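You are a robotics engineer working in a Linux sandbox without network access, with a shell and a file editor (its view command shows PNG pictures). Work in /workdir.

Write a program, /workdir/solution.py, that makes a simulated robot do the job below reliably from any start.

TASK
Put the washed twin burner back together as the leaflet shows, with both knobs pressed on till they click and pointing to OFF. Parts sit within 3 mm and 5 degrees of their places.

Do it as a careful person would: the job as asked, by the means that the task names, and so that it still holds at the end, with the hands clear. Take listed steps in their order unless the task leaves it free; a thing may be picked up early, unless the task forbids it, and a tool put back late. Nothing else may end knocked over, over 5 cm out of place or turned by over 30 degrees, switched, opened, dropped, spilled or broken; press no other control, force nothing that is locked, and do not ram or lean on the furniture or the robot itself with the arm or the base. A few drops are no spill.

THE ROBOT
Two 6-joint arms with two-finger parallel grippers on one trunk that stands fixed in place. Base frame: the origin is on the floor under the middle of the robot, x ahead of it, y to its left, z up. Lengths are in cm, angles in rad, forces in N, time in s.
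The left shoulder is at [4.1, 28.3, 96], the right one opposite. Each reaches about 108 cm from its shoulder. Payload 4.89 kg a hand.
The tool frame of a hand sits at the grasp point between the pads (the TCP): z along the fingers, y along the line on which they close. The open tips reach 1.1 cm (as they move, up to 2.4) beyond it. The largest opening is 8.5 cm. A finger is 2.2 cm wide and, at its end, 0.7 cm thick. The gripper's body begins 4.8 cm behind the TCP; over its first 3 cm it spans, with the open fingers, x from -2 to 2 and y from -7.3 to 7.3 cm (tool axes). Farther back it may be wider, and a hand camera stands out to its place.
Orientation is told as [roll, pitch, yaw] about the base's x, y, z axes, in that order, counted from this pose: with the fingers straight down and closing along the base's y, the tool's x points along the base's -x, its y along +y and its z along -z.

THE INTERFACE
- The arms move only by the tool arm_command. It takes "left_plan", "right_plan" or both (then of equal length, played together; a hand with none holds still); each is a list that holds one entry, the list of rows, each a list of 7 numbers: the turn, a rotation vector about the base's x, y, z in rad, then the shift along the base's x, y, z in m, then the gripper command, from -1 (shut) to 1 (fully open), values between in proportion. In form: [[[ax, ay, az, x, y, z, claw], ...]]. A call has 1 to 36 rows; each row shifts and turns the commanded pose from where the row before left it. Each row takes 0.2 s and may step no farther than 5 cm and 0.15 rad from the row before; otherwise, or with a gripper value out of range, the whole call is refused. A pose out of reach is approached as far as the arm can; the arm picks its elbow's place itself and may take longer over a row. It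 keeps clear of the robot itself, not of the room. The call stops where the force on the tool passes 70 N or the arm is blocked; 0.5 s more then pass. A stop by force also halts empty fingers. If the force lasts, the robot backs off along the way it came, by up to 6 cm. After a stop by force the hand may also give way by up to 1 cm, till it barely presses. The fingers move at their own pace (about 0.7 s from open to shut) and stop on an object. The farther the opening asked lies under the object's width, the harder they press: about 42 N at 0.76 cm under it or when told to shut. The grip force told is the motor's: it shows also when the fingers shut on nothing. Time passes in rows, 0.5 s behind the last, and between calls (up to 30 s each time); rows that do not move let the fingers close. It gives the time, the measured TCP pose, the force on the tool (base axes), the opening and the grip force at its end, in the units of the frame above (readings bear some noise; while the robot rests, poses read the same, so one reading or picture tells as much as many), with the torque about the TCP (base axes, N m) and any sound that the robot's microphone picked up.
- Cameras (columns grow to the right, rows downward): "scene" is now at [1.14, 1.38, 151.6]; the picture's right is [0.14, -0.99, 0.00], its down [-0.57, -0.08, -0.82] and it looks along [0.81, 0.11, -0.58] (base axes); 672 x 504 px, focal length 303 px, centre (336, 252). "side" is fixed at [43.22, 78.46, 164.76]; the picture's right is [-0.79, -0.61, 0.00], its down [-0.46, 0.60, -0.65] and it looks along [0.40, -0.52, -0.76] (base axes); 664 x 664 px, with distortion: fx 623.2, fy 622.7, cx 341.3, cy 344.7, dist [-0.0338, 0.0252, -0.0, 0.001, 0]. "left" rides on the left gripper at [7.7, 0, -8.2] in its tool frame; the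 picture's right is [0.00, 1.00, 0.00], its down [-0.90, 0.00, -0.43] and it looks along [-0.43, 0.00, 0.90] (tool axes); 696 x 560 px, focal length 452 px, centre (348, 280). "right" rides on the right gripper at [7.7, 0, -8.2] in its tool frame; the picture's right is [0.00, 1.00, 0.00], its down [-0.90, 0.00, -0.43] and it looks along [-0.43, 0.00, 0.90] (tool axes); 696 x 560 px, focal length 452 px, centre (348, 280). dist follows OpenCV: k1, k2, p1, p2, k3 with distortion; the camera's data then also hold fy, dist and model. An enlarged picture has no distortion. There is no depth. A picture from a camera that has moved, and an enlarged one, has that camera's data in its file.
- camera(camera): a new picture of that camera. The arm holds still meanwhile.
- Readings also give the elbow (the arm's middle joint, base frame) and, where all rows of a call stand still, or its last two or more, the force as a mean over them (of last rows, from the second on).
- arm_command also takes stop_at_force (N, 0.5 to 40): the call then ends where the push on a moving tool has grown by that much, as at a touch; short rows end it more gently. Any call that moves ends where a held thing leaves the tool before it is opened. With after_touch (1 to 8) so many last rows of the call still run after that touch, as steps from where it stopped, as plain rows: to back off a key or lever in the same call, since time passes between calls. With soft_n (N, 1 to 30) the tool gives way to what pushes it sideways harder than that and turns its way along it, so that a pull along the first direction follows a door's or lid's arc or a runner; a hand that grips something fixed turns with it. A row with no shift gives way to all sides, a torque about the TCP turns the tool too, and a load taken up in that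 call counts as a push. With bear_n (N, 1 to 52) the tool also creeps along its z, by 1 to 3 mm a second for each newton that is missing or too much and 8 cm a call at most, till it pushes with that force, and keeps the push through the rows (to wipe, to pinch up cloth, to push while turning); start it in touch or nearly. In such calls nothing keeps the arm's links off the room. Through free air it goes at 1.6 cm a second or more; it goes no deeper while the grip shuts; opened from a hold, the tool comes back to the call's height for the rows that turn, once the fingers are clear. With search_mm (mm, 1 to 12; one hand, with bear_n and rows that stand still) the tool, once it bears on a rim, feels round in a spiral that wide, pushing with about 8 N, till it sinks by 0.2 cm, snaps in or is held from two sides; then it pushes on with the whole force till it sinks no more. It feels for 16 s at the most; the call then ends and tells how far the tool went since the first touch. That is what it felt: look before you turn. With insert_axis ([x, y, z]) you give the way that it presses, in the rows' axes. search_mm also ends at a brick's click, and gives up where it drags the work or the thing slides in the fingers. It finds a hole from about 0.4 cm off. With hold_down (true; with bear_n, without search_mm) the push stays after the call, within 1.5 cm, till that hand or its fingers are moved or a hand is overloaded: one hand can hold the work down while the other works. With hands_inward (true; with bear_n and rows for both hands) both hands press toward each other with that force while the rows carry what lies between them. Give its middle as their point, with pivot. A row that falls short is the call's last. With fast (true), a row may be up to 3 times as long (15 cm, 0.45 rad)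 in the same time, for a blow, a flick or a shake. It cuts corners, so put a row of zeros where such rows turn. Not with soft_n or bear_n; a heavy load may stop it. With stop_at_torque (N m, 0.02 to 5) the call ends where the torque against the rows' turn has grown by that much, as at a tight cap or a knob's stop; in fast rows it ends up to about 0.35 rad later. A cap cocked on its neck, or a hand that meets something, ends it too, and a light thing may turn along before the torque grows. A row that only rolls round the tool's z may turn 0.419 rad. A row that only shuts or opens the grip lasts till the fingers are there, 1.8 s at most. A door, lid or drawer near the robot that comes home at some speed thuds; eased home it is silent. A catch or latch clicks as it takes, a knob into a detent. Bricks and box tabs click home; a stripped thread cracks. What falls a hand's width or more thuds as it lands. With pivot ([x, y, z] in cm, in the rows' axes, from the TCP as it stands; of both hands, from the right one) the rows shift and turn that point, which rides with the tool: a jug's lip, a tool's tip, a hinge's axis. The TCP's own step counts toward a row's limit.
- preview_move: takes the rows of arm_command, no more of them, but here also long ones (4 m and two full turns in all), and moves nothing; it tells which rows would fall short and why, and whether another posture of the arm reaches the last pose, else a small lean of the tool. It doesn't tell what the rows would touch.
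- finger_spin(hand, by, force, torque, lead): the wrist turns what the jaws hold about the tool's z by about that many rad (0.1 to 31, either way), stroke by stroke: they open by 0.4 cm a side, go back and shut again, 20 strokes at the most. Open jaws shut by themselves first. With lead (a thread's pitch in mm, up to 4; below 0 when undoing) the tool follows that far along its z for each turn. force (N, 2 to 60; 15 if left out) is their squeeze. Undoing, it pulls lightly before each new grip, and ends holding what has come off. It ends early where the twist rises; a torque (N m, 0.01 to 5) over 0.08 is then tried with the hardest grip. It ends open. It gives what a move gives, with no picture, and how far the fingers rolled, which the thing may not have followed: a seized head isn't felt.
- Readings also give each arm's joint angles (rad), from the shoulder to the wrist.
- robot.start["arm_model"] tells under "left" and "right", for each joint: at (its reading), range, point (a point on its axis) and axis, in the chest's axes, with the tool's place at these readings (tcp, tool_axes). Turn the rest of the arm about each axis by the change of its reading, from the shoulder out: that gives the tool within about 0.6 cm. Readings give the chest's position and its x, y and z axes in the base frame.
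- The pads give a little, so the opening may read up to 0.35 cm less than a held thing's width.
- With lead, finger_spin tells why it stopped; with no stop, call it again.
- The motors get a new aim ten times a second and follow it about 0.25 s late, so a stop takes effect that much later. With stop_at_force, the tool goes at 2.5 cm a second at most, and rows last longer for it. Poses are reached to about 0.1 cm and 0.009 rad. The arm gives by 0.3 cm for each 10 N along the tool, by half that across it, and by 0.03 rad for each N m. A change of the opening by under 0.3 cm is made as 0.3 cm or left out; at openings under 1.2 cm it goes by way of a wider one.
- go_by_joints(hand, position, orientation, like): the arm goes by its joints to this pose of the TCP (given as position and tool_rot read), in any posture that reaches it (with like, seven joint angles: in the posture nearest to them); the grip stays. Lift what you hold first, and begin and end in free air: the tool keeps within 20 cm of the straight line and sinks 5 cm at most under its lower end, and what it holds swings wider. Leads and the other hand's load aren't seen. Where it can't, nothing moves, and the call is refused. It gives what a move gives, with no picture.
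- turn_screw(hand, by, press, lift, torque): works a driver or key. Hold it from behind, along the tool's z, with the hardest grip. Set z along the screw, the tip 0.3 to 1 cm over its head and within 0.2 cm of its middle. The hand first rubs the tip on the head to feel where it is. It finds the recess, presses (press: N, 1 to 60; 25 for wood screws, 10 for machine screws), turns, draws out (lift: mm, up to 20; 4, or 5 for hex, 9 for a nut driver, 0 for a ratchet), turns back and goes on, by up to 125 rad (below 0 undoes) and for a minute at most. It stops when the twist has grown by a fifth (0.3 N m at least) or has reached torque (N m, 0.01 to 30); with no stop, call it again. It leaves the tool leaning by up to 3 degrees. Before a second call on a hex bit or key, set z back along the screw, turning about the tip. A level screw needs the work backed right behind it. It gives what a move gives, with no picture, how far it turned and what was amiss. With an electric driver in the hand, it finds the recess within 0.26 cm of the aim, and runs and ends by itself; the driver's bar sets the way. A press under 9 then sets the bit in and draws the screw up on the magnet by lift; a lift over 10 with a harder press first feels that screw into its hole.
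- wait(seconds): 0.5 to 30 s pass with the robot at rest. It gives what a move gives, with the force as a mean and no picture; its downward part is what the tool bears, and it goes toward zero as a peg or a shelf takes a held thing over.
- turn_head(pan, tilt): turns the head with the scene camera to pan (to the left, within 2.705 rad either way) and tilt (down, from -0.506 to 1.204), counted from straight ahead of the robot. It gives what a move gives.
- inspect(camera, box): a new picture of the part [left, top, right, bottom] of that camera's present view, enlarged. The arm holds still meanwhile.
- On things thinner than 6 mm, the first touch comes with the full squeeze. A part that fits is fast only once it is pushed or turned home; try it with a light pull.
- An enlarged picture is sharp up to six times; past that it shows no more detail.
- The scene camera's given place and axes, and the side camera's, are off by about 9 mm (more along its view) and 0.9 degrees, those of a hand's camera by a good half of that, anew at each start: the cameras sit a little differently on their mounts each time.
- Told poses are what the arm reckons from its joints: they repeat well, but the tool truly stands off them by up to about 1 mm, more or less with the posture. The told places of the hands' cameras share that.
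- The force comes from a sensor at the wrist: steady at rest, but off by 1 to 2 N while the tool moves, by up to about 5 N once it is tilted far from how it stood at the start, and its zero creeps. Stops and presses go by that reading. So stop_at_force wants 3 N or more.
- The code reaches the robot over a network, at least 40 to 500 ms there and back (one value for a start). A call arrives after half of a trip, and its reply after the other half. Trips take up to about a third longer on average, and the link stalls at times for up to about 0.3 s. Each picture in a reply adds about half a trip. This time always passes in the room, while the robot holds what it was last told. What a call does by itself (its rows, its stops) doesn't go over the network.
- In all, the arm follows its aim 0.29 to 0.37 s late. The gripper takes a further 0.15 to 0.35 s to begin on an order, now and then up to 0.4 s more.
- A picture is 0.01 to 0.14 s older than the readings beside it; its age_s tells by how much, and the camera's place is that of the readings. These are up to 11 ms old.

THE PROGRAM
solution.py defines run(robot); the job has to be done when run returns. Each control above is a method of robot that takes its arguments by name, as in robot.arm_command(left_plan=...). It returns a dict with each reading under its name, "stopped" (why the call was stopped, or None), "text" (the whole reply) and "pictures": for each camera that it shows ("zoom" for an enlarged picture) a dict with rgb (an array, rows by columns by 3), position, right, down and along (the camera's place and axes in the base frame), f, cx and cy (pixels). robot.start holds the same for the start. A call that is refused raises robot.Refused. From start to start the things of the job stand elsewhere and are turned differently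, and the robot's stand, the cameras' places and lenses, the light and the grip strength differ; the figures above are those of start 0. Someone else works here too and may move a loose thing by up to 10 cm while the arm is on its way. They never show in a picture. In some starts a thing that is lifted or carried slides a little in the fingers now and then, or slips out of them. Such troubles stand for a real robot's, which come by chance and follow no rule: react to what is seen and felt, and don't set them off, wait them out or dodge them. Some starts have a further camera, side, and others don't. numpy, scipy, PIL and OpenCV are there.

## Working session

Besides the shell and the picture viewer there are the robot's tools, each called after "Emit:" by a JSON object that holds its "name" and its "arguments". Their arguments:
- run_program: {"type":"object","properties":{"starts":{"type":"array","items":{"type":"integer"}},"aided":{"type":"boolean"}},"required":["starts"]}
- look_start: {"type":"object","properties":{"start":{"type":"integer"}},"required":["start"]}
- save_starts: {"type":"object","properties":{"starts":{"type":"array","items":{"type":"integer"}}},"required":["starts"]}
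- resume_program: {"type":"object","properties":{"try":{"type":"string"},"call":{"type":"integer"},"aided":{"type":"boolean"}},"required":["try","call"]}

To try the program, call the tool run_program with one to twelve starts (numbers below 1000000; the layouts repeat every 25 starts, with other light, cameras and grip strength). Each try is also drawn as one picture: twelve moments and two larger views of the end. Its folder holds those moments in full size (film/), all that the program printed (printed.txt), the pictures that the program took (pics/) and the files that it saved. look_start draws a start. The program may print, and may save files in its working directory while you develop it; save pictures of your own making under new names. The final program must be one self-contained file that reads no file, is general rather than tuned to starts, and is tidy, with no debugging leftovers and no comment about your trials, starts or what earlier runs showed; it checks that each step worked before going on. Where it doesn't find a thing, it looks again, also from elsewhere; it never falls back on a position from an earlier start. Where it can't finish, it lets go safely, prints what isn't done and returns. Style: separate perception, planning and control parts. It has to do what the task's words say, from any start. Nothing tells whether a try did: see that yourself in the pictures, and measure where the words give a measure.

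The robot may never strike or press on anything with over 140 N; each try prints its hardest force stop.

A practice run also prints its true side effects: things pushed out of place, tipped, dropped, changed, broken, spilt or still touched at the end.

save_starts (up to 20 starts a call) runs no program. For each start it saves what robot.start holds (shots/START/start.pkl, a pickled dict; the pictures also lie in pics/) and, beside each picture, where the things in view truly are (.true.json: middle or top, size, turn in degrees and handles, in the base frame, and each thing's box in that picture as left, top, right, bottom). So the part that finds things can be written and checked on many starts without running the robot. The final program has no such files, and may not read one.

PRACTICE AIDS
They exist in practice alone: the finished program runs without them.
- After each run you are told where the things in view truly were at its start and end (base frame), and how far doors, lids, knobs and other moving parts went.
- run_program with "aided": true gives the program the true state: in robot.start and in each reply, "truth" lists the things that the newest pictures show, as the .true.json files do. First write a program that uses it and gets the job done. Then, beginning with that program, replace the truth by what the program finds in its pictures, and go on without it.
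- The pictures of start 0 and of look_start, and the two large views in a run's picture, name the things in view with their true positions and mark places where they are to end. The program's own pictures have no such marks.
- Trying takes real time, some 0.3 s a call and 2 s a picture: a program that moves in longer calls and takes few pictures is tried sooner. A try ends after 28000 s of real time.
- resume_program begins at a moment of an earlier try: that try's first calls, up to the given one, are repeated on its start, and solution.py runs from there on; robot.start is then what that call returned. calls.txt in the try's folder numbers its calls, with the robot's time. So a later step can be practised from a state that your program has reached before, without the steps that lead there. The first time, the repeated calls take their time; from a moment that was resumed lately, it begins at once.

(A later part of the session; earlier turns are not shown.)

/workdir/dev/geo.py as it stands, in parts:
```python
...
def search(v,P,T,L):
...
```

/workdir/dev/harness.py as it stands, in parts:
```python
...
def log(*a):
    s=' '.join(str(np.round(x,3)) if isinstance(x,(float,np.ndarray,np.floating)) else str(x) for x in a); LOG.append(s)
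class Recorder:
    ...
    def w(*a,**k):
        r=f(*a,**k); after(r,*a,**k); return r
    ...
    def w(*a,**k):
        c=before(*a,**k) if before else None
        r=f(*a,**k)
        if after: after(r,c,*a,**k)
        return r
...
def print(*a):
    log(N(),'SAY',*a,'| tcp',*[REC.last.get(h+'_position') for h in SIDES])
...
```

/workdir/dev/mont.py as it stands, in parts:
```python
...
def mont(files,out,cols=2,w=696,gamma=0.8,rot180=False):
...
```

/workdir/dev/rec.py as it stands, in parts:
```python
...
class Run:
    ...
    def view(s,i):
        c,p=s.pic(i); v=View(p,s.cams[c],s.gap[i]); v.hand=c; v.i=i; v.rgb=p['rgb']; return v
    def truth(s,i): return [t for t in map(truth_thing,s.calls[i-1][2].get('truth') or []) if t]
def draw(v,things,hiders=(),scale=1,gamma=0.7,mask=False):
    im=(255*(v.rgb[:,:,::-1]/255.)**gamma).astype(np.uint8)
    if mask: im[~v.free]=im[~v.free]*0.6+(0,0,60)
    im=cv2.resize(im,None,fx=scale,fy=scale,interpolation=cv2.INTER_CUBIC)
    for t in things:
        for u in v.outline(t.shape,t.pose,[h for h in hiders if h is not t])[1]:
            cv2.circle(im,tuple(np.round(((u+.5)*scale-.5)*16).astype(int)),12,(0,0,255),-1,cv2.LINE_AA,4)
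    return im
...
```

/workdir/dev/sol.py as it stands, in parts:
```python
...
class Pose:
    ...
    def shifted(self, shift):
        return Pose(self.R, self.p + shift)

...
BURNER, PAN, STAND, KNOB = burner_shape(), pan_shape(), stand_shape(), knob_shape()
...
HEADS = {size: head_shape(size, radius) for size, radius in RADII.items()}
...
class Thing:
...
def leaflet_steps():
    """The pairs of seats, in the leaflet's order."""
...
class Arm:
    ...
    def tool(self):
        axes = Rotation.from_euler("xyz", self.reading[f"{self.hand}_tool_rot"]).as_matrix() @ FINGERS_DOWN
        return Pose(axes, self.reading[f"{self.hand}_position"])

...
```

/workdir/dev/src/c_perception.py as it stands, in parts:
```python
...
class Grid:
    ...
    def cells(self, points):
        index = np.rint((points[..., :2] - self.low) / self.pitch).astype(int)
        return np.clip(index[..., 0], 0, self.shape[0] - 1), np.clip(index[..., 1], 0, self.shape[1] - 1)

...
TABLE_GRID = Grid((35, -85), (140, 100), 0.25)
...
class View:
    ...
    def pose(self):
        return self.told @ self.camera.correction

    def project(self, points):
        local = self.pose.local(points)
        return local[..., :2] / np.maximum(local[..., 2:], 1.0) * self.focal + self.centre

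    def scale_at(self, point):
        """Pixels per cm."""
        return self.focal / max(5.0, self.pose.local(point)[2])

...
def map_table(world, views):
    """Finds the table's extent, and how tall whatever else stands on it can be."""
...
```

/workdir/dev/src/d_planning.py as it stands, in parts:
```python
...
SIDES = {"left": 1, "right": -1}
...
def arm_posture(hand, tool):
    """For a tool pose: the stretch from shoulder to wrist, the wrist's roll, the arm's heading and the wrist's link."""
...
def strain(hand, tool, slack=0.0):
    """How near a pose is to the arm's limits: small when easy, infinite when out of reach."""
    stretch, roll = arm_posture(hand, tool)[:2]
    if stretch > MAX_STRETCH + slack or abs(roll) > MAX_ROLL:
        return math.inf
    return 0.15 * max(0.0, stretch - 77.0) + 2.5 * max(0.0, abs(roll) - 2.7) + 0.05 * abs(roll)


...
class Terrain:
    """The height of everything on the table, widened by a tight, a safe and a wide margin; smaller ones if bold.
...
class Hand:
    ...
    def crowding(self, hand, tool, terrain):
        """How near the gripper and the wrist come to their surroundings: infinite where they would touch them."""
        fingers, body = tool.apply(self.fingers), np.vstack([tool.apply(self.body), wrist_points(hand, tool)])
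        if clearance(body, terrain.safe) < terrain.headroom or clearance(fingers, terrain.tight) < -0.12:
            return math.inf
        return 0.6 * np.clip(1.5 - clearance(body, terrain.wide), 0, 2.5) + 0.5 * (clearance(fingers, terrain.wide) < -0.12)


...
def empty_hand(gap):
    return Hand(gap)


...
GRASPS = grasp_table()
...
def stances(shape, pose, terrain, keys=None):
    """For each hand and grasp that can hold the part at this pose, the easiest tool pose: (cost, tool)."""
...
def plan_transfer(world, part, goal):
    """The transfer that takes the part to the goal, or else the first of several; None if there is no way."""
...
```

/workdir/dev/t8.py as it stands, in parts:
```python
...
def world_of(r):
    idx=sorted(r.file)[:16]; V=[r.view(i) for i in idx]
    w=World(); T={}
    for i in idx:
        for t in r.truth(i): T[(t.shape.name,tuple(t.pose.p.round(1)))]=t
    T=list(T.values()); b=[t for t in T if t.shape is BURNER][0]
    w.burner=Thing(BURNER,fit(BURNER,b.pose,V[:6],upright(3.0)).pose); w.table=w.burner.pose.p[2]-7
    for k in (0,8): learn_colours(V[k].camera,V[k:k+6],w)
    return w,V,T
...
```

```bash
cd /workdir/runs; c(){ cut -c1-150; }; sed -n '/#222 PICK/,/#244/p;/#273 PICK/,/#294/p;/#360 PICK/,/#385/p' 011_start10/log.txt | grep -vE "review|locate|search"| c; echo; grep -h centre 011_start{6,10,5}/log.txt | c | head -12; grep -A13 "PICK small burner cap" 011_start6/log.txt | tail -9 | c; cd ../dev; cat > t17.py <<'E'
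from t8 import *
r=Run(sys.argv[1]); w,V,T=world_of(r)
T2={}
for i in sorted(r.file):
    for t in r.truth(i):
        if t.shape is not BURNER: T2[(t.shape.name,tuple(t.pose.p.round(0)))]=t
w.parts=[t for t in T if t.shape is not BURNER]; map_table(w,V)
steps=leaflet_steps()
w.parts=[t for t in w.parts if t.shape not in (PAN,HEADS['large'])]+[Thing(s.shape,w.burner.pose@s.place) for s in steps[0]+steps[1][:1]]
part=[t for t in w.parts if t.shape is HEADS['small']][0]; goal=w.burner.pose@steps[1][1].place
for bold in (0,1):
    ter=Terrain(w,part,bold=bold); pk=stances(part.shape,part.pose,ter); pl=stances(part.shape,goal,ter)
    print(bold,len(pk),len(pl),[(k,round(v[0],1)) for k,v in sorted(pl.items(),key=lambda x:x[1][0])[:4]])
t=plan_transfer(w,part,goal); print(t and (t.hand,t.cost,t.direct))
for h in SIDES:
    print(h,sorted([(round(strain(h,goal@g.tool),2),round(arm_posture(h,goal@g.tool)[0],1),round(arm_posture(h,goal@g.tool)[1],2),round(math.asin((goal@g.tool).R[2,0]),2),round(empty_hand(g.opening).crowding(h,goal@g.tool,ter),1)) for g in GRASPS[part.shape]])[:6])
print(w.clutter.max(), [w.clutter[TABLE_GRID.cells(np.array([x,0.]))] for x in range(100,125,3)])
E
python3 t17.py 011_start14; python3 t17.py 011_start24
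```

```text
#222 PICK knob left tilt 0.45 0.45 D,q [48.73  2.35] [78.74 -2.63] cost 1.1  at [65.5  6.9 73.9]
   #226 down left 0.0 F [-0.5, 3.3, -0.1]  
   #231 load d [-0.193 -0.051  0.002  0.006 -0.022 -0.007] sup 0.89 191 gap 3.56 err [ 0.04  0.08 -0.14] yaw 0.3 tilt 0
   #231 seat d [ 0.028  0.049 -0.014]
   #233 load d [-0.159  0.008  0.1   -0.004 -0.019 -0.003] sup 0.88 192 gap 3.56 err [-0.02  0.09 -0.29] yaw 0.6 tilt 1
   #238 settle n 5 err [0.02  0.018 0.046] rot [-0.001  0.    -0.001]
   #239 down left 1.05 F [-0.8, 1.4, 1.6] stopped in row 6 (le 
   #240 down left 1.15 F [-4.0, 4.8, 20.1]  []
#241 SAY Looking again: the knob did not click. | tcp [98.9, 13.3, 84.03] [52.0, -49.96, 110.03]
   #244 down left 0.45 F [-0.6, 2.7, 0.9] stopped in row 6 (le 
#273 PICK knob left tilt 0.38 0.38 D,q [52.02 -2.03] [76.62  2.82] cost 0.7  at [71.2 32.2 73.9]
   #278 down left -0.01 F [-0.1, 0.1, 1.1]  
   #283 load d [-0.127 -0.027 -0.045  0.    -0.014 -0.005] sup 0.85 189 gap 3.47 err [ 0.05  0.1  -0.05] yaw 0.0 tilt 0
   #283 seat d [ 0.009  0.031 -0.006]
   #285 load d [-0.177  0.003  0.151 -0.002 -0.015 -0.024] sup 0.72 189 gap 3.47 err [ 0.    0.14 -0.27] yaw 1.2 tilt 1
   #290 settle n 5 err [-0.004  0.052 -0.043] rot [ 0.003 -0.     0.007]
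   #291 down left 1.02 F [-0.9, 2.6, 1.7] stopped in row 6 (le 
   #292 down left 1.2 F [-4.7, 2.7, 19.3]  []
#293 SAY Looking again: the knob did not click. | tcp [99.71, 22.41, 83.91] [52.01, -49.97, 110.04]
   #296 down left 0.22 F [-0.1, 0.0, 1.4] stopped in row 6 (le 
#304 PICK knob left tilt 0.45 0.45 D,q [48.66 -2.37] [76.04  2.52] cost 1.3  at [71.2 32.4 73.9]
   #308 down left -0.04 F [-0.2, 0.6, 1.8]  
   #313 load d [-0.17   0.011 -0.009  0.001 -0.014 -0.001] sup 0.86 188 gap 3.6 err [ 0.12  0.1  -0.15] yaw -1.6 tilt 0
   #313 seat d [-0.033  0.006 -0.007]
   #315 load d [-0.193  0.025  0.125 -0.004 -0.021 -0.048] sup 0.81 187 gap 3.6 err [-0.03  0.09 -0.27] yaw 0.8 tilt 1
   #316 settle n 1 err [-0.016 -0.006 -0.049] rot [-0.001  0.002 -0.001]
   #317 down left 0.87 F [-0.8, 3.2, 0.1] stopped in row 7 (le 
   #318 down left 1.12 F [-5.2, 3.9, 16.9]  []
#319 SAY Looking again: the knob did not click. | tcp [99.67, 22.51, 84.14] [52.01, -49.97, 110.04]
   #322 down left 0.05 F [-0.2, 0.7, 1.7]  
#330 PICK knob left tilt 0.38 0.38 D,q [52.09 -2.01] [76.62  2.82] cost 2.2  at [71.1 32.2 73.9]
   #334 down left -0.03 F [0.1, -0.1, 1.2]  
   #339 load d [-0.119  0.02  -0.149 -0.01  -0.086 -0.017] sup 0.69 185 gap 3.47 err [0.1  0.06 0.05] yaw 1.0 tilt 0
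   #339 seat d [ 0.015  0.017 -0.006]
   #341 load d [-0.194  0.008  0.205  0.003  0.035  0.021] sup 0.76 191 gap 3.47 err [ 0.15  0.15 -0.03] yaw -0.6 tilt 5
   #346 settle n 5 err [-0.04   0.002  0.064] rot [-0.002 -0.003 -0.003]
   #347 down left 1.09 F [-0.6, 2.5, 1.6] stopped in row 6 (le 
   #348 down left 1.21 F [-3.8, 3.1, 19.7]  []
#349 SAY Looking again: the knob did not click. | tcp [99.72, 22.42, 83.85] [52.02, -49.95, 110.03]
   #352 down left 0.26 F [-1.2, 0.5, 5.2]  
#360 PICK knob left tilt 0.68 0.68 D,q [53.29 -1.78] [70.86  2.98] cost 2.5  at [71.1 32.2 73.9]
#360 PICK knob left tilt 0.68 0.68 D,q [53.29 -1.78] [70.86  2.98] cost 2.5  at [71.1 32.2 73.9]
   #364 down left -0.0 F [0.0, -1.0, 1.6]  
   #364 down left -0.0 F [0.0, -1.0, 1.6]  
   #369 load d [-0.182 -0.001 -0.034  0.001 -0.008 -0.004] sup 0.95 149 gap 3.56 err [ 0.13  0.05 -0.09] yaw 0.1 tilt 0
   #369 load d [-0.182 -0.001 -0.034  0.001 -0.008 -0.004] sup 0.95 149 gap 3.56 err [ 0.13  0.05 -0.09] yaw 0.1 tilt 0
   #369 seat d [ 0.016  0.028 -0.004]
   #369 seat d [ 0.016  0.028 -0.004]
   #371 load d [ 0.008 -0.006 -0.014  0.002 -0.002  0.001] sup 0.94 149 gap 3.56 err [ 0.15  0.13 -0.09] yaw -0.4 tilt 0
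   #371 load d [ 0.008 -0.006 -0.014  0.002 -0.002  0.001] sup 0.94 149 gap 3.56 err [ 0.15  0.13 -0.09] yaw -0.4 tilt 0
   #374 settle n 3 err [ 0.012 -0.032  0.048] rot [ 0.003  0.    -0.002]
   #374 settle n 3 err [ 0.012 -0.032  0.048] rot [ 0.003  0.    -0.002]
   #375 down left 0.15 F [-1.6, 3.5, 4.8]  
   #375 down left 0.15 F [-1.6, 3.5, 4.8]  
   #376 None ['heard: snap']
   #376 None ['heard: snap']
   #376 down left 1.2 F [-4.0, 3.2, 22.1]  ['heard: snap']
   #376 down left 1.2 F [-4.0, 3.2, 22.1]  ['heard: snap']
   #380 holds True [-0.002 -0.    -0.014] lean 0.3 yaw 3.6 err [ 0.11  0.06 -0.12] yaw -0.7 tilt 0
   #380 holds True [-0.002 -0.    -0.014] lean 0.3 yaw 3.6 err [ 0.11  0.06 -0.12] yaw -0.7 tilt 0
   #386 holds True [-0.07  -0.006  0.069] lean 1.7 yaw 0.9 err [ 0.16  0.03 -0.03] yaw -3.4 tilt 0
   #386 holds True [-0.07  -0.006  0.069] lean 1.7 yaw 0.9 err [ 0.16  0.03 -0.03] yaw -3.4 tilt 0
   #386 holds True [-0.05  -0.018  0.046] lean 0.2 yaw -1.0 err [ 0.12  0.08 -0.05] yaw -1.2 tilt 0
   #386 holds True [-0.05  -0.018  0.046] lean 0.2 yaw -1.0 err [ 0.12  0.08 -0.05] yaw -1.2 tilt 0
   #386 holds True [ 0.094 -0.053  0.023] lean 0.1 yaw -0.2 err [ 0.09  0.06 -0.08] yaw -0.5 tilt 0
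   #386 holds True [ 0.094 -0.053  0.023] lean 0.1 yaw -0.2 err [ 0.09  0.06 -0.08] yaw -0.5 tilt 0
   #386 holds True [0.014 0.034 0.037] lean 0.8 yaw  err [ 0.08  0.07 -0.06] tilt 0
   #386 holds True [0.014 0.034 0.037] lean 0.8 yaw  err [ 0.08  0.07 -0.06] tilt 0
   #386 holds True [ 0.093 -0.05   0.02 ] lean 0.2 yaw  err [ 0.07  0.04 -0.05] tilt 0
   #386 holds True [ 0.093 -0.05   0.02 ] lean 0.2 yaw  err [ 0.07  0.04 -0.05] tilt 0
   #392 holds False [-0.016  0.008  0.07 ] lean 0.8 yaw 4.2 err [ 0.11  0.02 -0.03] yaw 0.0 tilt 0
   #392 holds False [-0.016  0.008  0.07 ] lean 0.8 yaw 4.2 err [ 0.11  0.02 -0.03] yaw 0.0 tilt 0
#392 SAY Looking again: the knob is not as it was. | tcp [86.84, 27.82, 100.28] [52.0, -49.97, 110.06]
#392 SAY Looking again: the knob is not as it was. | tcp [86.84, 27.82, 100.28] [52.0, -49.97, 110.06]
   #392 holds True [-0.011 -0.001  0.048] lean 0.8 yaw 1.8 err [ 0.08  0.06 -0.05] yaw 1.5 tilt 0
   #392 holds True [-0.011 -0.001  0.048] lean 0.8 yaw 1.8 err [ 0.08  0.06 -0.05] yaw 1.5 tilt 0
   #392 holds True [-0.156 -0.061  0.003] lean 0.1 yaw -0.5 err [ 0.1   0.08 -0.1 ] yaw 0.3 tilt 0
   #392 holds True [-0.156 -0.061  0.003] lean 0.1 yaw -0.5 err [ 0.1   0.08 -0.1 ] yaw 0.3 tilt 0
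   #392 holds True [-0.04  -0.083  0.044] lean 2.2 yaw  err [ 0.13  0.11 -0.06] tilt 0
   #392 holds True [-0.04  -0.083  0.044] lean 2.2 yaw  err [ 0.13  0.11 -0.06] tilt 0
   #392 holds True [0.042 0.055 0.035] lean 0.5 yaw  err [ 0.06  0.1  -0.06] tilt 0
   #392 holds True [0.042 0.055 0.035] lean 0.5 yaw  err [ 0.06  0.1  -0.06] tilt 0
   #392 holds True [ 0.014 -0.031  0.028] lean 0.2 yaw  err [ 0.08  0.07 -0.05] tilt 0
   #392 holds True [ 0.014 -0.031  0.028] lean 0.2 yaw  err [ 0.08  0.07 -0.05] tilt 0
   #398 holds True [-0.013 -0.009  0.087] lean 1.0 yaw 1.1 err [ 0.09  0.07 -0.01] yaw 0.9 tilt 0
   #398 holds True [-0.013 -0.009  0.087] lean 1.0 yaw 1.1 err [ 0.09  0.07 -0.01] yaw 0.9 tilt 0
   #398 holds True [-0.163 -0.052  0.   ] lean 0.5 yaw -0.5 err [ 0.1   0.06 -0.11] yaw 0.3 tilt 0
   #398 holds True [-0.163 -0.052  0.   ] lean 0.5 yaw -0.5 err [ 0.1   0.06 -0.11] yaw 0.3 tilt 0
   #398 holds True [0.129 0.004 0.058] lean 0.1 yaw -0.1 err [ 0.02  0.05 -0.04] yaw -0.3 tilt 0
   #398 holds True [0.129 0.004 0.058] lean 0.1 yaw -0.1 err [ 0.02  0.05 -0.04] yaw -0.3 tilt 0
   #398 holds False [-0.018 -0.105  0.044] lean 3.5 yaw  err [ 0.16  0.13 -0.06] tilt 0
   #398 holds False [-0.018 -0.105  0.044] lean 3.5 yaw  err [ 0.16  0.13 -0.06] tilt 0
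#398 SAY Looking again: the small burner cap is not as it was. | tcp [85.13, 24.49, 103.0] [52.0, -49.98, 110.05]
#398 SAY Looking again: the small burner cap is not as it was. | tcp [85.13, 24.49, 103.0] [52.0, -49.98, 110.05]
   #398 holds True [0.018 0.082 0.082] lean 1.2 yaw  err [ 0.03  0.08 -0.02] tilt 0
   #398 holds True [0.018 0.082 0.082] lean 1.2 yaw  err [ 0.03  0.08 -0.02] tilt 0
#398 SAY Looking again: the small flame ring is not as it was. | tcp [85.13, 24.49, 103.0] [52.0, -49.98, 110.05]
#398 SAY Looking again: the small flame ring is not as it was. | tcp [85.13, 24.49, 103.0] [52.0, -49.98, 110.05]
#398 SAY Looking again: the small burner head is not as it was. | tcp [85.13, 24.49, 103.0] [52.0, -49.98, 110.05]
#398 SAY Looking again: the small burner head is not as it was. | tcp [85.13, 24.49, 103.0] [52.0, -49.98, 110.05]
   #398 holds True [ 0.008 -0.037  0.045] lean 0.2 yaw  err [ 0.09  0.06 -0.03] tilt 0
   #398 holds True [ 0.008 -0.037  0.045] lean 0.2 yaw  err [ 0.09  0.06 -0.03] tilt 0
   #398 holds True [ 0.097 -0.011  0.079] lean 0.3 yaw  err [0.03 0.05 0.01] tilt 0
   #398 holds True [ 0.097 -0.011  0.079] lean 0.3 yaw  err [0.03 0.05 0.01] tilt 0
   #398 holds False [-0.158  0.013  0.013] lean 9.2 yaw -174.0 err [ 0.25 -0.   -0.09] yaw -178.2 tilt 0
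   #398 holds False [-0.158  0.013  0.013] lean 9.2 yaw -174.0 err [ 0.25 -0.   -0.09] yaw -178.2 tilt 0
   #410 holds True [-0.16  -0.052  0.05 ] lean 0.1 yaw -0.4 err [ 0.09  0.07 -0.06] yaw 0.4 tilt 0
   #410 holds True [-0.16  -0.052  0.05 ] lean 0.1 yaw -0.4 err [ 0.09  0.07 -0.06] yaw 0.4 tilt 0
   #410 holds True [ 0.016 -0.026  0.063] lean 0.5 yaw  err [ 0.08  0.07 -0.01] tilt 0
   #410 holds True [ 0.016 -0.026  0.063] lean 0.5 yaw  err [ 0.08  0.07 -0.01] tilt 0
   #410 holds False [-0.191 -0.188 -1.559] lean 4.3 yaw  err [ 0.22 -0.05 -1.66] tilt 0
   #410 holds False [-0.191 -0.188 -1.559] lean 4.3 yaw  err [ 0.22 -0.05 -1.66] tilt 0
   #416 holds True [ 0.01  -0.017  0.078] lean 0.6 yaw 2.1 err [ 0.06  0.08 -0.02] yaw 1.8 tilt 0
   #416 holds True [ 0.01  -0.017  0.078] lean 0.6 yaw 2.1 err [ 0.06  0.08 -0.02] yaw 1.8 tilt 0
   #416 holds True [-0.169 -0.055 -0.001] lean 0.1 yaw -0.4 err [ 0.1   0.06 -0.11] yaw 0.4 tilt 0
   #416 holds True [-0.169 -0.055 -0.001] lean 0.1 yaw -0.4 err [ 0.1   0.06 -0.11] yaw 0.4 tilt 0
   #416 holds True [0.066 0.089 0.088] lean 0.5 yaw  err [ 0.03  0.12 -0.01] tilt 0
   #416 holds True [0.066 0.089 0.088] lean 0.5 yaw  err [ 0.03  0.12 -0.01] tilt 0
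   #416 holds True [ 0.005 -0.023  0.076] lean 0.7 yaw  err [0.08 0.06 0.  ] tilt 0
   #416 holds True [ 0.005 -0.023  0.076] lean 0.7 yaw  err [0.08 0.06 0.  ] tilt 0
   #454 holds True [-0.02   0.039  0.089] lean 0.8 yaw 2.6 err [ 0.09  0.02 -0.01] yaw 2.4 tilt 0
   #454 holds True [-0.02   0.039  0.089] lean 0.8 yaw 2.6 err [ 0.09  0.02 -0.01] yaw 2.4 tilt 0
   #454 holds True [-0.181 -0.034  0.015] lean 0.2 yaw -0.5 err [ 0.09  0.04 -0.09] yaw 0.3 tilt 0
   #454 holds True [-0.181 -0.034  0.015] lean 0.2 yaw -0.5 err [ 0.09  0.04 -0.09] yaw 0.3 tilt 0
   #454 holds True [-0.013 -0.028  0.04 ] lean 0.5 yaw  err [ 0.08  0.04 -0.04] tilt 0
   #454 holds True [-0.013 -0.028  0.04 ] lean 0.5 yaw  err [ 0.08  0.04 -0.04] tilt 0
   #479 holds True [-0.02   0.039  0.089] lean 0.8 yaw 2.6 err [ 0.09  0.02 -0.01] yaw 2.4 tilt 0
   #479 holds True [-0.02   0.039  0.089] lean 0.8 yaw 2.6 err [ 0.09  0.02 -0.01] yaw 2.4 tilt 0
   #479 holds True [-0.181 -0.034  0.015] lean 0.2 yaw -0.5 err [ 0.09  0.04 -0.09] yaw 0.3 tilt 0
   #479 holds True [-0.181 -0.034  0.015] lean 0.2 yaw -0.5 err [ 0.09  0.04 -0.09] yaw 0.3 tilt 0
   #479 holds True [-0.013 -0.028  0.04 ] lean 0.5 yaw  err [ 0.08  0.04 -0.04] tilt 0
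   #479 holds True [-0.013 -0.028  0.04 ] lean 0.5 yaw  err [ 0.08  0.04 -0.04] tilt 0
   #486 holds True [-0.    -0.03   0.175] lean 1.2 yaw 3.1 err [0.07 0.09 0.08] yaw 2.8 tilt 0
   #486 holds True [-0.    -0.03   0.175] lean 1.2 yaw 3.1 err [0.07 0.09 0.08] yaw 2.8 tilt 0
   #486 holds True [-0.177 -0.066  0.033] lean 0.2 yaw -0.5 err [ 0.12  0.06 -0.07] yaw 0.3 tilt 0
   #486 holds True [-0.177 -0.066  0.033] lean 0.2 yaw -0.5 err [ 0.12  0.06 -0.07] yaw 0.3 tilt 0
   #486 holds True [ 0.02  -0.033  0.117] lean 0.4 yaw  err [0.09 0.07 0.04] tilt 0
   #486 holds True [ 0.02  -0.033  0.117] lean 0.4 yaw  err [0.09 0.07 0.04] tilt 0
#518 SAY Stopped: the small flame ring cannot be found. Not in place: small burner head, small flame ring, small burner cap, knob. | tcp [87.75, 29.52
#518 SAY Stopped: the small flame ring cannot be found. Not in place: small burner head, small flame ring, small burner cap, knob. | tcp [87.75, 29.52
calls 519 real 1924 cpu 312
calls 519 real 1924 cpu 312

   #157 centre [ 0.06  0.11 -0.02] [0.2, 0.1, 3.3] 
   #175 centre [-0.08 -0.04  0.01] [0.3, 0.1, 1.3] stopped in row 2 (le
   #212 centre [-0.12  0.1   0.01] [0.5, -1.1, -1.8] 
   #123 centre [-0.09 -0.04  0.02] [0.8, 0.2, 3.7] 
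   #143 centre [-0.13  0.09  0.  ] [0.9, 1.3, 2.7] 
   #161 centre [-0.27  0.17 -0.03] [0.1, 2.3, -0.3] 
   #179 centre [ 0.    0.05 -0.01] [-0.6, 1.7, 4.0] 
   #200 centre [ 0.02 -0.1  -0.02] [0.9, -0.3, -0.8] 
   #90 centre [ 0.01 -0.03  0.01] [-3.7, 2.4, 9.3] 
   #176 centre [-0.12  0.09 -0.04] [2.3, -1.6, 2.2] 
   #193 centre [-0.09  0.04  0.02] [-0.6, -1.4, 3.2] 
   #232 centre [ 0.01 -0.09 -0.02] [-1.9, 0.0, -2.1] 
   #168 locate small flame ring d [-0.043  0.036  0.031] sup 0.94 162 err [ 0.01 -0.    0.  ] tilt 0
   #168 seat d [-0.043  0.036  0.   ]
   #170 load d [-0.095 -0.004 -0.03   0.001 -0.132  0.002] sup 0.64 58 gap 4.36 err [0.05 0.15 0.03] tilt 1
   #172 settle n 2 err [-0.028  0.011 -0.012] rot [-0.002  0.003  0.002]
   #173 down left 0.39 F [0.8, -0.1, 1.9] stopped in row 5 (le 
   #174 ROUND [ 0.43  0.21 -0.29] ["left joints allow a turn about the tool's z of: [3.84, -2.094]", 'the left tool went since the first touch: [0.37,
   #175 centre [-0.08 -0.04  0.01] [0.3, 0.1, 1.3] stopped in row 2 (le
   #178 holds True [ 0.128 -0.178  0.012] lean 0.5 yaw  err [ 0.02  0.01 -0.02] tilt 0
#178 PICK pan stand right tilt 0.45 0.45 D,q [71.71 -2.4 ] [71.12 -2.62] cost 0.3  at [101.2 -27.9  73.9]Traceback (most recent call last):
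  File "/workdir/dev/t17.py", line 7, in <module>
    w.parts=[t for t in T if t.shape is not BURNER]; map_table(w,V)
                                                     ~~~~~~~~~^^^^^
  File "/workdir/dev/sol.py", line 748, in map_table
    share, count = colour_share(TABLE_GRID.at_height(world.table), TABLE_COLOUR, views, world.things())
                   ~~~~~~~~~~~~^^^^^^^^^^^^^^^^^^^^^^^^^^^^^^^^^^^^^^^^^^^^^^^^^^^^^^^^^^^^^^^^^^^^^^^^
  File "/workdir/dev/sol.py", line 741, in colour_share
    hits[shown] += view.sample(view.colours, view.project(points[shown])) == colour
                               ^^^^^^^^^^^^
    val = self.func(instance)
  File "/workdir/dev/sol.py", line 534, in colours
    tints, green = self.tints(), (self.camera.tabletop - self.camera.steel)[:2]
                                  ~~~~~~~~~~~~~~~~~~~~~^~~~~~~~~~~~~~~~~~~
TypeError: unsupported operand type(s) for -: 'NoneType' and 'NoneType'
Traceback (most recent call last):
  File "/workdir/dev/t17.py", line 7, in <module>
    w.parts=[t for t in T if t.shape is not BURNER]; map_table(w,V)
                                                     ~~~~~~~~~^^^^^
  File "/workdir/dev/sol.py", line 748, in map_table
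    share, count = colour_share(TABLE_GRID.at_height(world.table), TABLE_COLOUR, views, world.things())
                   ~~~~~~~~~~~~^^^^^^^^^^^^^^^^^^^^^^^^^^^^^^^^^^^^^^^^^^^^^^^^^^^^^^^^^^^^^^^^^^^^^^^^
  File "/workdir/dev/sol.py", line 741, in colour_share
    hits[shown] += view.sample(view.colours, view.project(points[shown])) == colour
                               ^^^^^^^^^^^^
  File "/workdir/dev/sol.py", line 534, in colours
    tints, green = self.tints(), (self.camera.tabletop - self.camera.steel)[:2]
                                  ~~~~~~~~~~~~~~~~~~~~~^~~~~~~~~~~~~~~~~~~
TypeError: unsupported operand type(s) for -: 'NoneType' and 'NoneType'
```

```bash
cd /workdir/dev; sed -i 's/idx=sorted(r.file)\[:16\]; V=\[r.view(i) for i in idx\]/idx=sorted(r.file)[:17 if r.d.split("runs\/")[1]>="011" else 16][-16:]; V=[r.view(i) for i in idx]/' t8.py; cat > t18.py <<'E'
from t8 import *
import re
def load_cases(r):
    """(picture, shape, load pose before, load pose after) rebuilt from the truth and the log"""
    out=[]
    for l in open(r.d+'/log.txt'):
        k=re.search(r'PICK (.*?) (left|right)',l); m=re.search(r'#(\d+) load d \[(.*?)\] sup ([\d.]+).* err \[(.*?)\]',l)
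        if k: cur=k[1]
        if m: out.append((int(m[1]),cur,np.array(m[2].split(),float),np.array(m[4].split(),float)))
    return out
if __name__=='__main__':
  ims=[]
  for a in sys.argv[1:]:
    name,i=a.split(':'); r=Run(name); i=int(i); v=r.view(i); c=[x for x in load_cases(r) if x[0]==i][0]
    t=min([t for t in r.truth(i) if t.shape.name==c[1]],key=lambda t:np.linalg.norm(t.pose.p-v.tool.p))
    e=Thing(t.shape,t.pose.shifted(c[3])); u=v.project(t.middle).astype(int); R=int(v.scale_at(t.middle)*t.shape.radius*1.45)
    im=draw(v,[e],scale=2,gamma=0.55); ims.append(cv2.resize(im[2*(u[1]-R):2*(u[1]+R),2*(u[0]-R):2*(u[0]+R)],(480,480),interpolation=cv2.INTER_AREA))
  mont(ims,'/workdir/view/m.png',3,560,1.0)
E
python3 t18.py 011_start10:231 011_start10:233 011_start10:285 011_start10:371 011_start3:165 011_start6:170; python3 t17.py 011_start14; python3 t17.py 011_start24
```

```text
0 234 60 [(('left', 143), np.float64(0.6)), (('left', 132), np.float64(0.6)), (('left', 133), np.float64(0.6)), (('left', 134), np.float64(0.6))]
1 239 60 [(('left', 143), np.float64(0.1)), (('left', 132), np.float64(0.1)), (('left', 133), np.float64(0.1)), (('left', 134), np.float64(0.1))]
('right', np.float64(1.3007115440505654), True)
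left [(0.12, 76.4, -2.42, 0.76, np.float64(0.0)), (0.12, 77.0, -2.4, 0.68, np.float64(0.0)), (0.13, 74.4, -2.61, 0.76, np.float64(0.0)), (0.13, 75.1, -2.59, 0.68, np.float64(0.0)), (0.13, 76.0, -2.58, 0.6, np.float64(0.0)), (0.14, 77.1, -2.57, 0.52, np.float64(0.0))]
right [(0.13, 75.6, -2.68, 0.68, np.float64(0.0)), (0.13, 76.9, -2.67, 0.6, np.float64(0.0)), (0.14, 74.5, -2.7, 0.76, np.float64(0.0)), (0.29, 78.0, 2.61, 0.76, np.float64(0.0)), (0.32, 78.3, -2.66, 0.52, np.float64(0.0)), (0.34, 76.4, 2.78, 0.76, np.float64(0.0))]
30.0 [np.float64(0.0), np.float64(0.0), np.float64(0.0), np.float64(0.0), np.float64(0.0), np.float64(30.0), np.float64(30.0), np.float64(30.0), np.float64(30.0)]
0 207 54 [(('left', 151), np.float64(0.6)), (('left', 152), np.float64(0.6)), (('left', 140), np.float64(0.6)), (('left', 141), np.float64(0.6))]
1 221 54 [(('left', 151), np.float64(0.1)), (('left', 152), np.float64(0.1)), (('left', 140), np.float64(0.1)), (('left', 141), np.float64(0.1))]
('left', np.float64(1.5722017427537711), True)
left [(0.12, 75.8, -2.43, 0.76, np.float64(0.0)), (0.12, 76.4, -2.41, 0.68, np.float64(0.0)), (0.13, 70.4, 2.68, 0.76, np.float64(0.0)), (0.13, 71.5, 2.66, 0.68, np.float64(0.0)), (0.13, 72.8, 2.65, 0.6, np.float64(0.0)), (0.13, 73.8, -2.62, 0.76, np.float64(0.0))]
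right [(0.57, 76.8, -2.87, 0.76, np.float64(0.0)), (0.67, 77.9, -2.86, 0.68, np.float64(0.0)), (0.68, 79.2, 2.79, 0.76, np.float64(0.0)), (0.77, 80.1, 2.77, 0.68, np.float64(0.0)), (0.85, 79.3, -2.85, 0.6, np.float64(0.0)), (0.89, 77.9, 2.95, 0.76, np.float64(0.0))]
30.0 [np.float64(0.0), np.float64(0.0), np.float64(0.0), np.float64(0.0), np.float64(0.0), np.float64(0.0), np.float64(0.0), np.float64(0.0), np.float64(0.0)]
```

View /workdir/view/m.png

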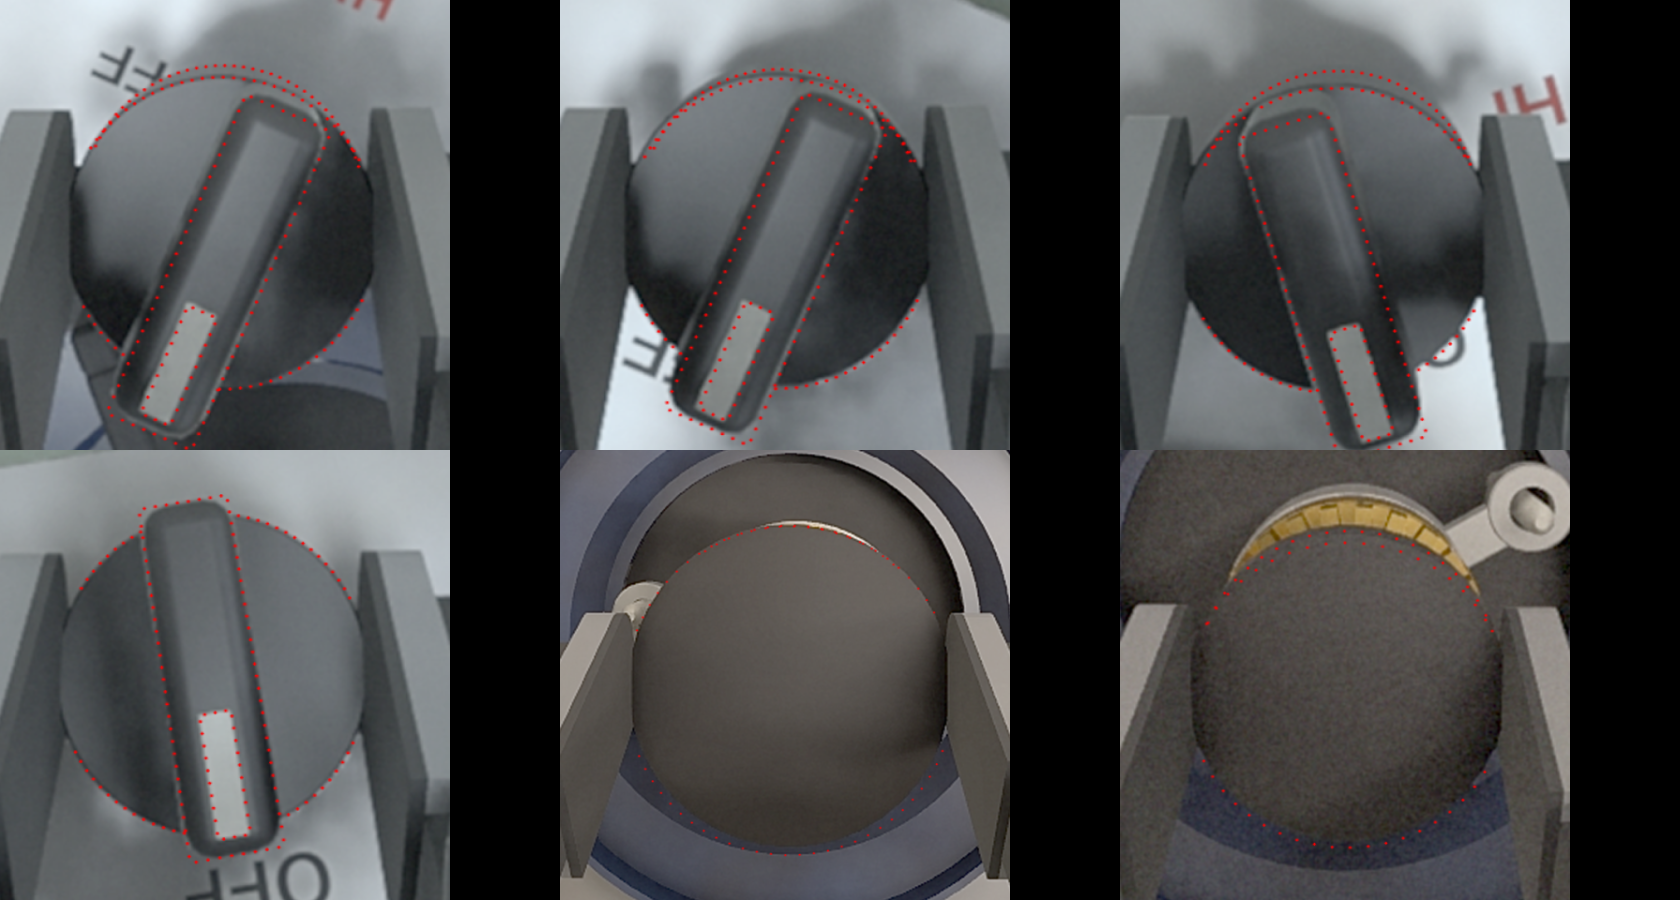

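```bash
cd /workdir; ls; ls dev dev/src; wc -l dev/src/*.py; cat dev/build.py; cat dev/src/a_geometry.py
```

```text
dev
pics
runs
shots
solution.py
start0
view
dev:
aid.py
build.py
drops.py
exp_slip.py
geo.py
harness.py
lib0.py
mont.py
par0.pkl
plan_dbg.py
plan_test.py
rec.py
sol.py
src
src_v1
src_v2
t1.py
t10.py
t11.py
t12.py
t13.py
t14.py
t15.py
t16.py
t17.py
t18.py
t2.py
t3.py
t4.py
t5.py
t6.py
t7.py
t8.py
t9.py
truthlib.py

dev/src:
a_geometry.py
b_shapes.py
c_perception.py
d_planning.py
e_control.py
  116 dev/src/a_geometry.py
  270 dev/src/b_shapes.py
  493 dev/src/c_perception.py
  364 dev/src/d_planning.py
  486 dev/src/e_control.py
 1729 total
import glob,sys
src=''.join(open(f).read() for f in sorted(glob.glob('/workdir/dev/src/*.py')))
open('/workdir/dev/sol.py','w').write(src.rstrip()+'\n')
if len(sys.argv)>1:
    extra='' if sys.argv[1]=='final' else ''.join('\n\n'+open('/workdir/dev/'+n+'.py').read() for n in sys.argv[1:])
    open('/workdir/solution.py','w').write(src.rstrip()+'\n'+extra)
"""Reassembles a twin gas burner with a two-armed robot.

The file has five sections: geometry, the shapes of the parts, perception, planning and control.
Lengths are in cm, angles in rad and forces in N.
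"""
import contextlib
import copy
import dataclasses
import functools
import itertools
import math
from dataclasses import dataclass

import cv2
import numpy as np
from scipy.spatial.transform import Rotation

# ======================================================================================================
# Geometry
# ======================================================================================================

UP = np.array([0.0, 0.0, 1.0])
FINGERS_DOWN = np.diag([-1.0, 1.0, -1.0])


def rotation(vector):
    return Rotation.from_rotvec(vector).as_matrix()


def rotation_vector(matrix):
    return Rotation.from_matrix(matrix).as_rotvec()


def about_z(angle):
    c, s = math.cos(angle), math.sin(angle)
    return np.array([[c, -s, 0.0], [s, c, 0.0], [0.0, 0.0, 1.0]])


def wrap(angle, period=2 * math.pi):
    return (angle + period / 2) % period - period / 2


def unit(vectors):
    return vectors / (np.linalg.norm(vectors, axis=-1, keepdims=True) + 1e-12)


def tool_axes(azimuth, tilt):
    """Fingers down, tilted so that the hand's camera rises, then turned about the vertical."""
    return about_z(azimuth) @ rotation([0.0, tilt, 0.0]) @ FINGERS_DOWN


def twist_and_swing(matrix):
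    """Splits a rotation into a lean (a level rotation vector) followed by a turn about the vertical."""
    twist = math.atan2(matrix[1, 0] - matrix[0, 1], matrix[0, 0] + matrix[1, 1])
    return twist, rotation_vector(about_z(-twist) @ matrix)


class Pose:
    """A rigid frame: axes R (as columns) and origin p."""

    def __init__(self, R=np.eye(3), p=(0.0, 0.0, 0.0)):
        self.R, self.p = np.array(R, float), np.array(p, float)

    @classmethod
    def level(cls, x, y, z, yaw=0.0):
        return cls(about_z(yaw), (x, y, z))

    def __matmul__(self, other):
        return Pose(self.R @ other.R, self.R @ other.p + self.p)

    def inverse(self):
        return Pose(self.R.T, -self.R.T @ self.p)

    def apply(self, points):
        return np.asarray(points, float) @ self.R.T + self.p

    def local(self, points):
        return (np.asarray(points, float) - self.p) @ self.R

    def shifted(self, shift):
        return Pose(self.R, self.p + shift)

    def raised(self, height):
        return self.shifted(height * UP)

    def turned(self, angle):
        return Pose(self.R @ about_z(angle), self.p)

    def nudged(self, step):
        """Moved by a shift and a rotation vector about its own origin, both in the outer axes."""
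        return Pose(rotation(step[3:]) @ self.R, self.p + step[:3])

    def step_from(self, other):
        return np.concatenate([self.p - other.p, rotation_vector(self.R @ other.R.T)])

    @property
    def yaw(self):
        return twist_and_swing(self.R)[0]

    @property
    def lean(self):
        return math.acos(np.clip(self.R[2, 2], -1.0, 1.0))


def box_surface(low, high, spacing):
    """Points that cover the faces of an axis-aligned box."""
    low, high = np.minimum(low, high), np.maximum(low, high)
    axes = [np.linspace(a, b, int(math.ceil((b - a) / spacing)) + 1) for a, b in zip(low, high)]
    points = np.stack(np.meshgrid(*axes), -1).reshape(-1, 3)
    return points[(np.isclose(points, low) | np.isclose(points, high)).any(1)]


def circle_points(radius, z, count, x=0.0, y=0.0):
    angles = (np.arange(count) + 0.5) * 2 * math.pi / count
    return np.stack([x + radius * np.cos(angles), y + radius * np.sin(angles), np.full(count, float(z))], 1)
```

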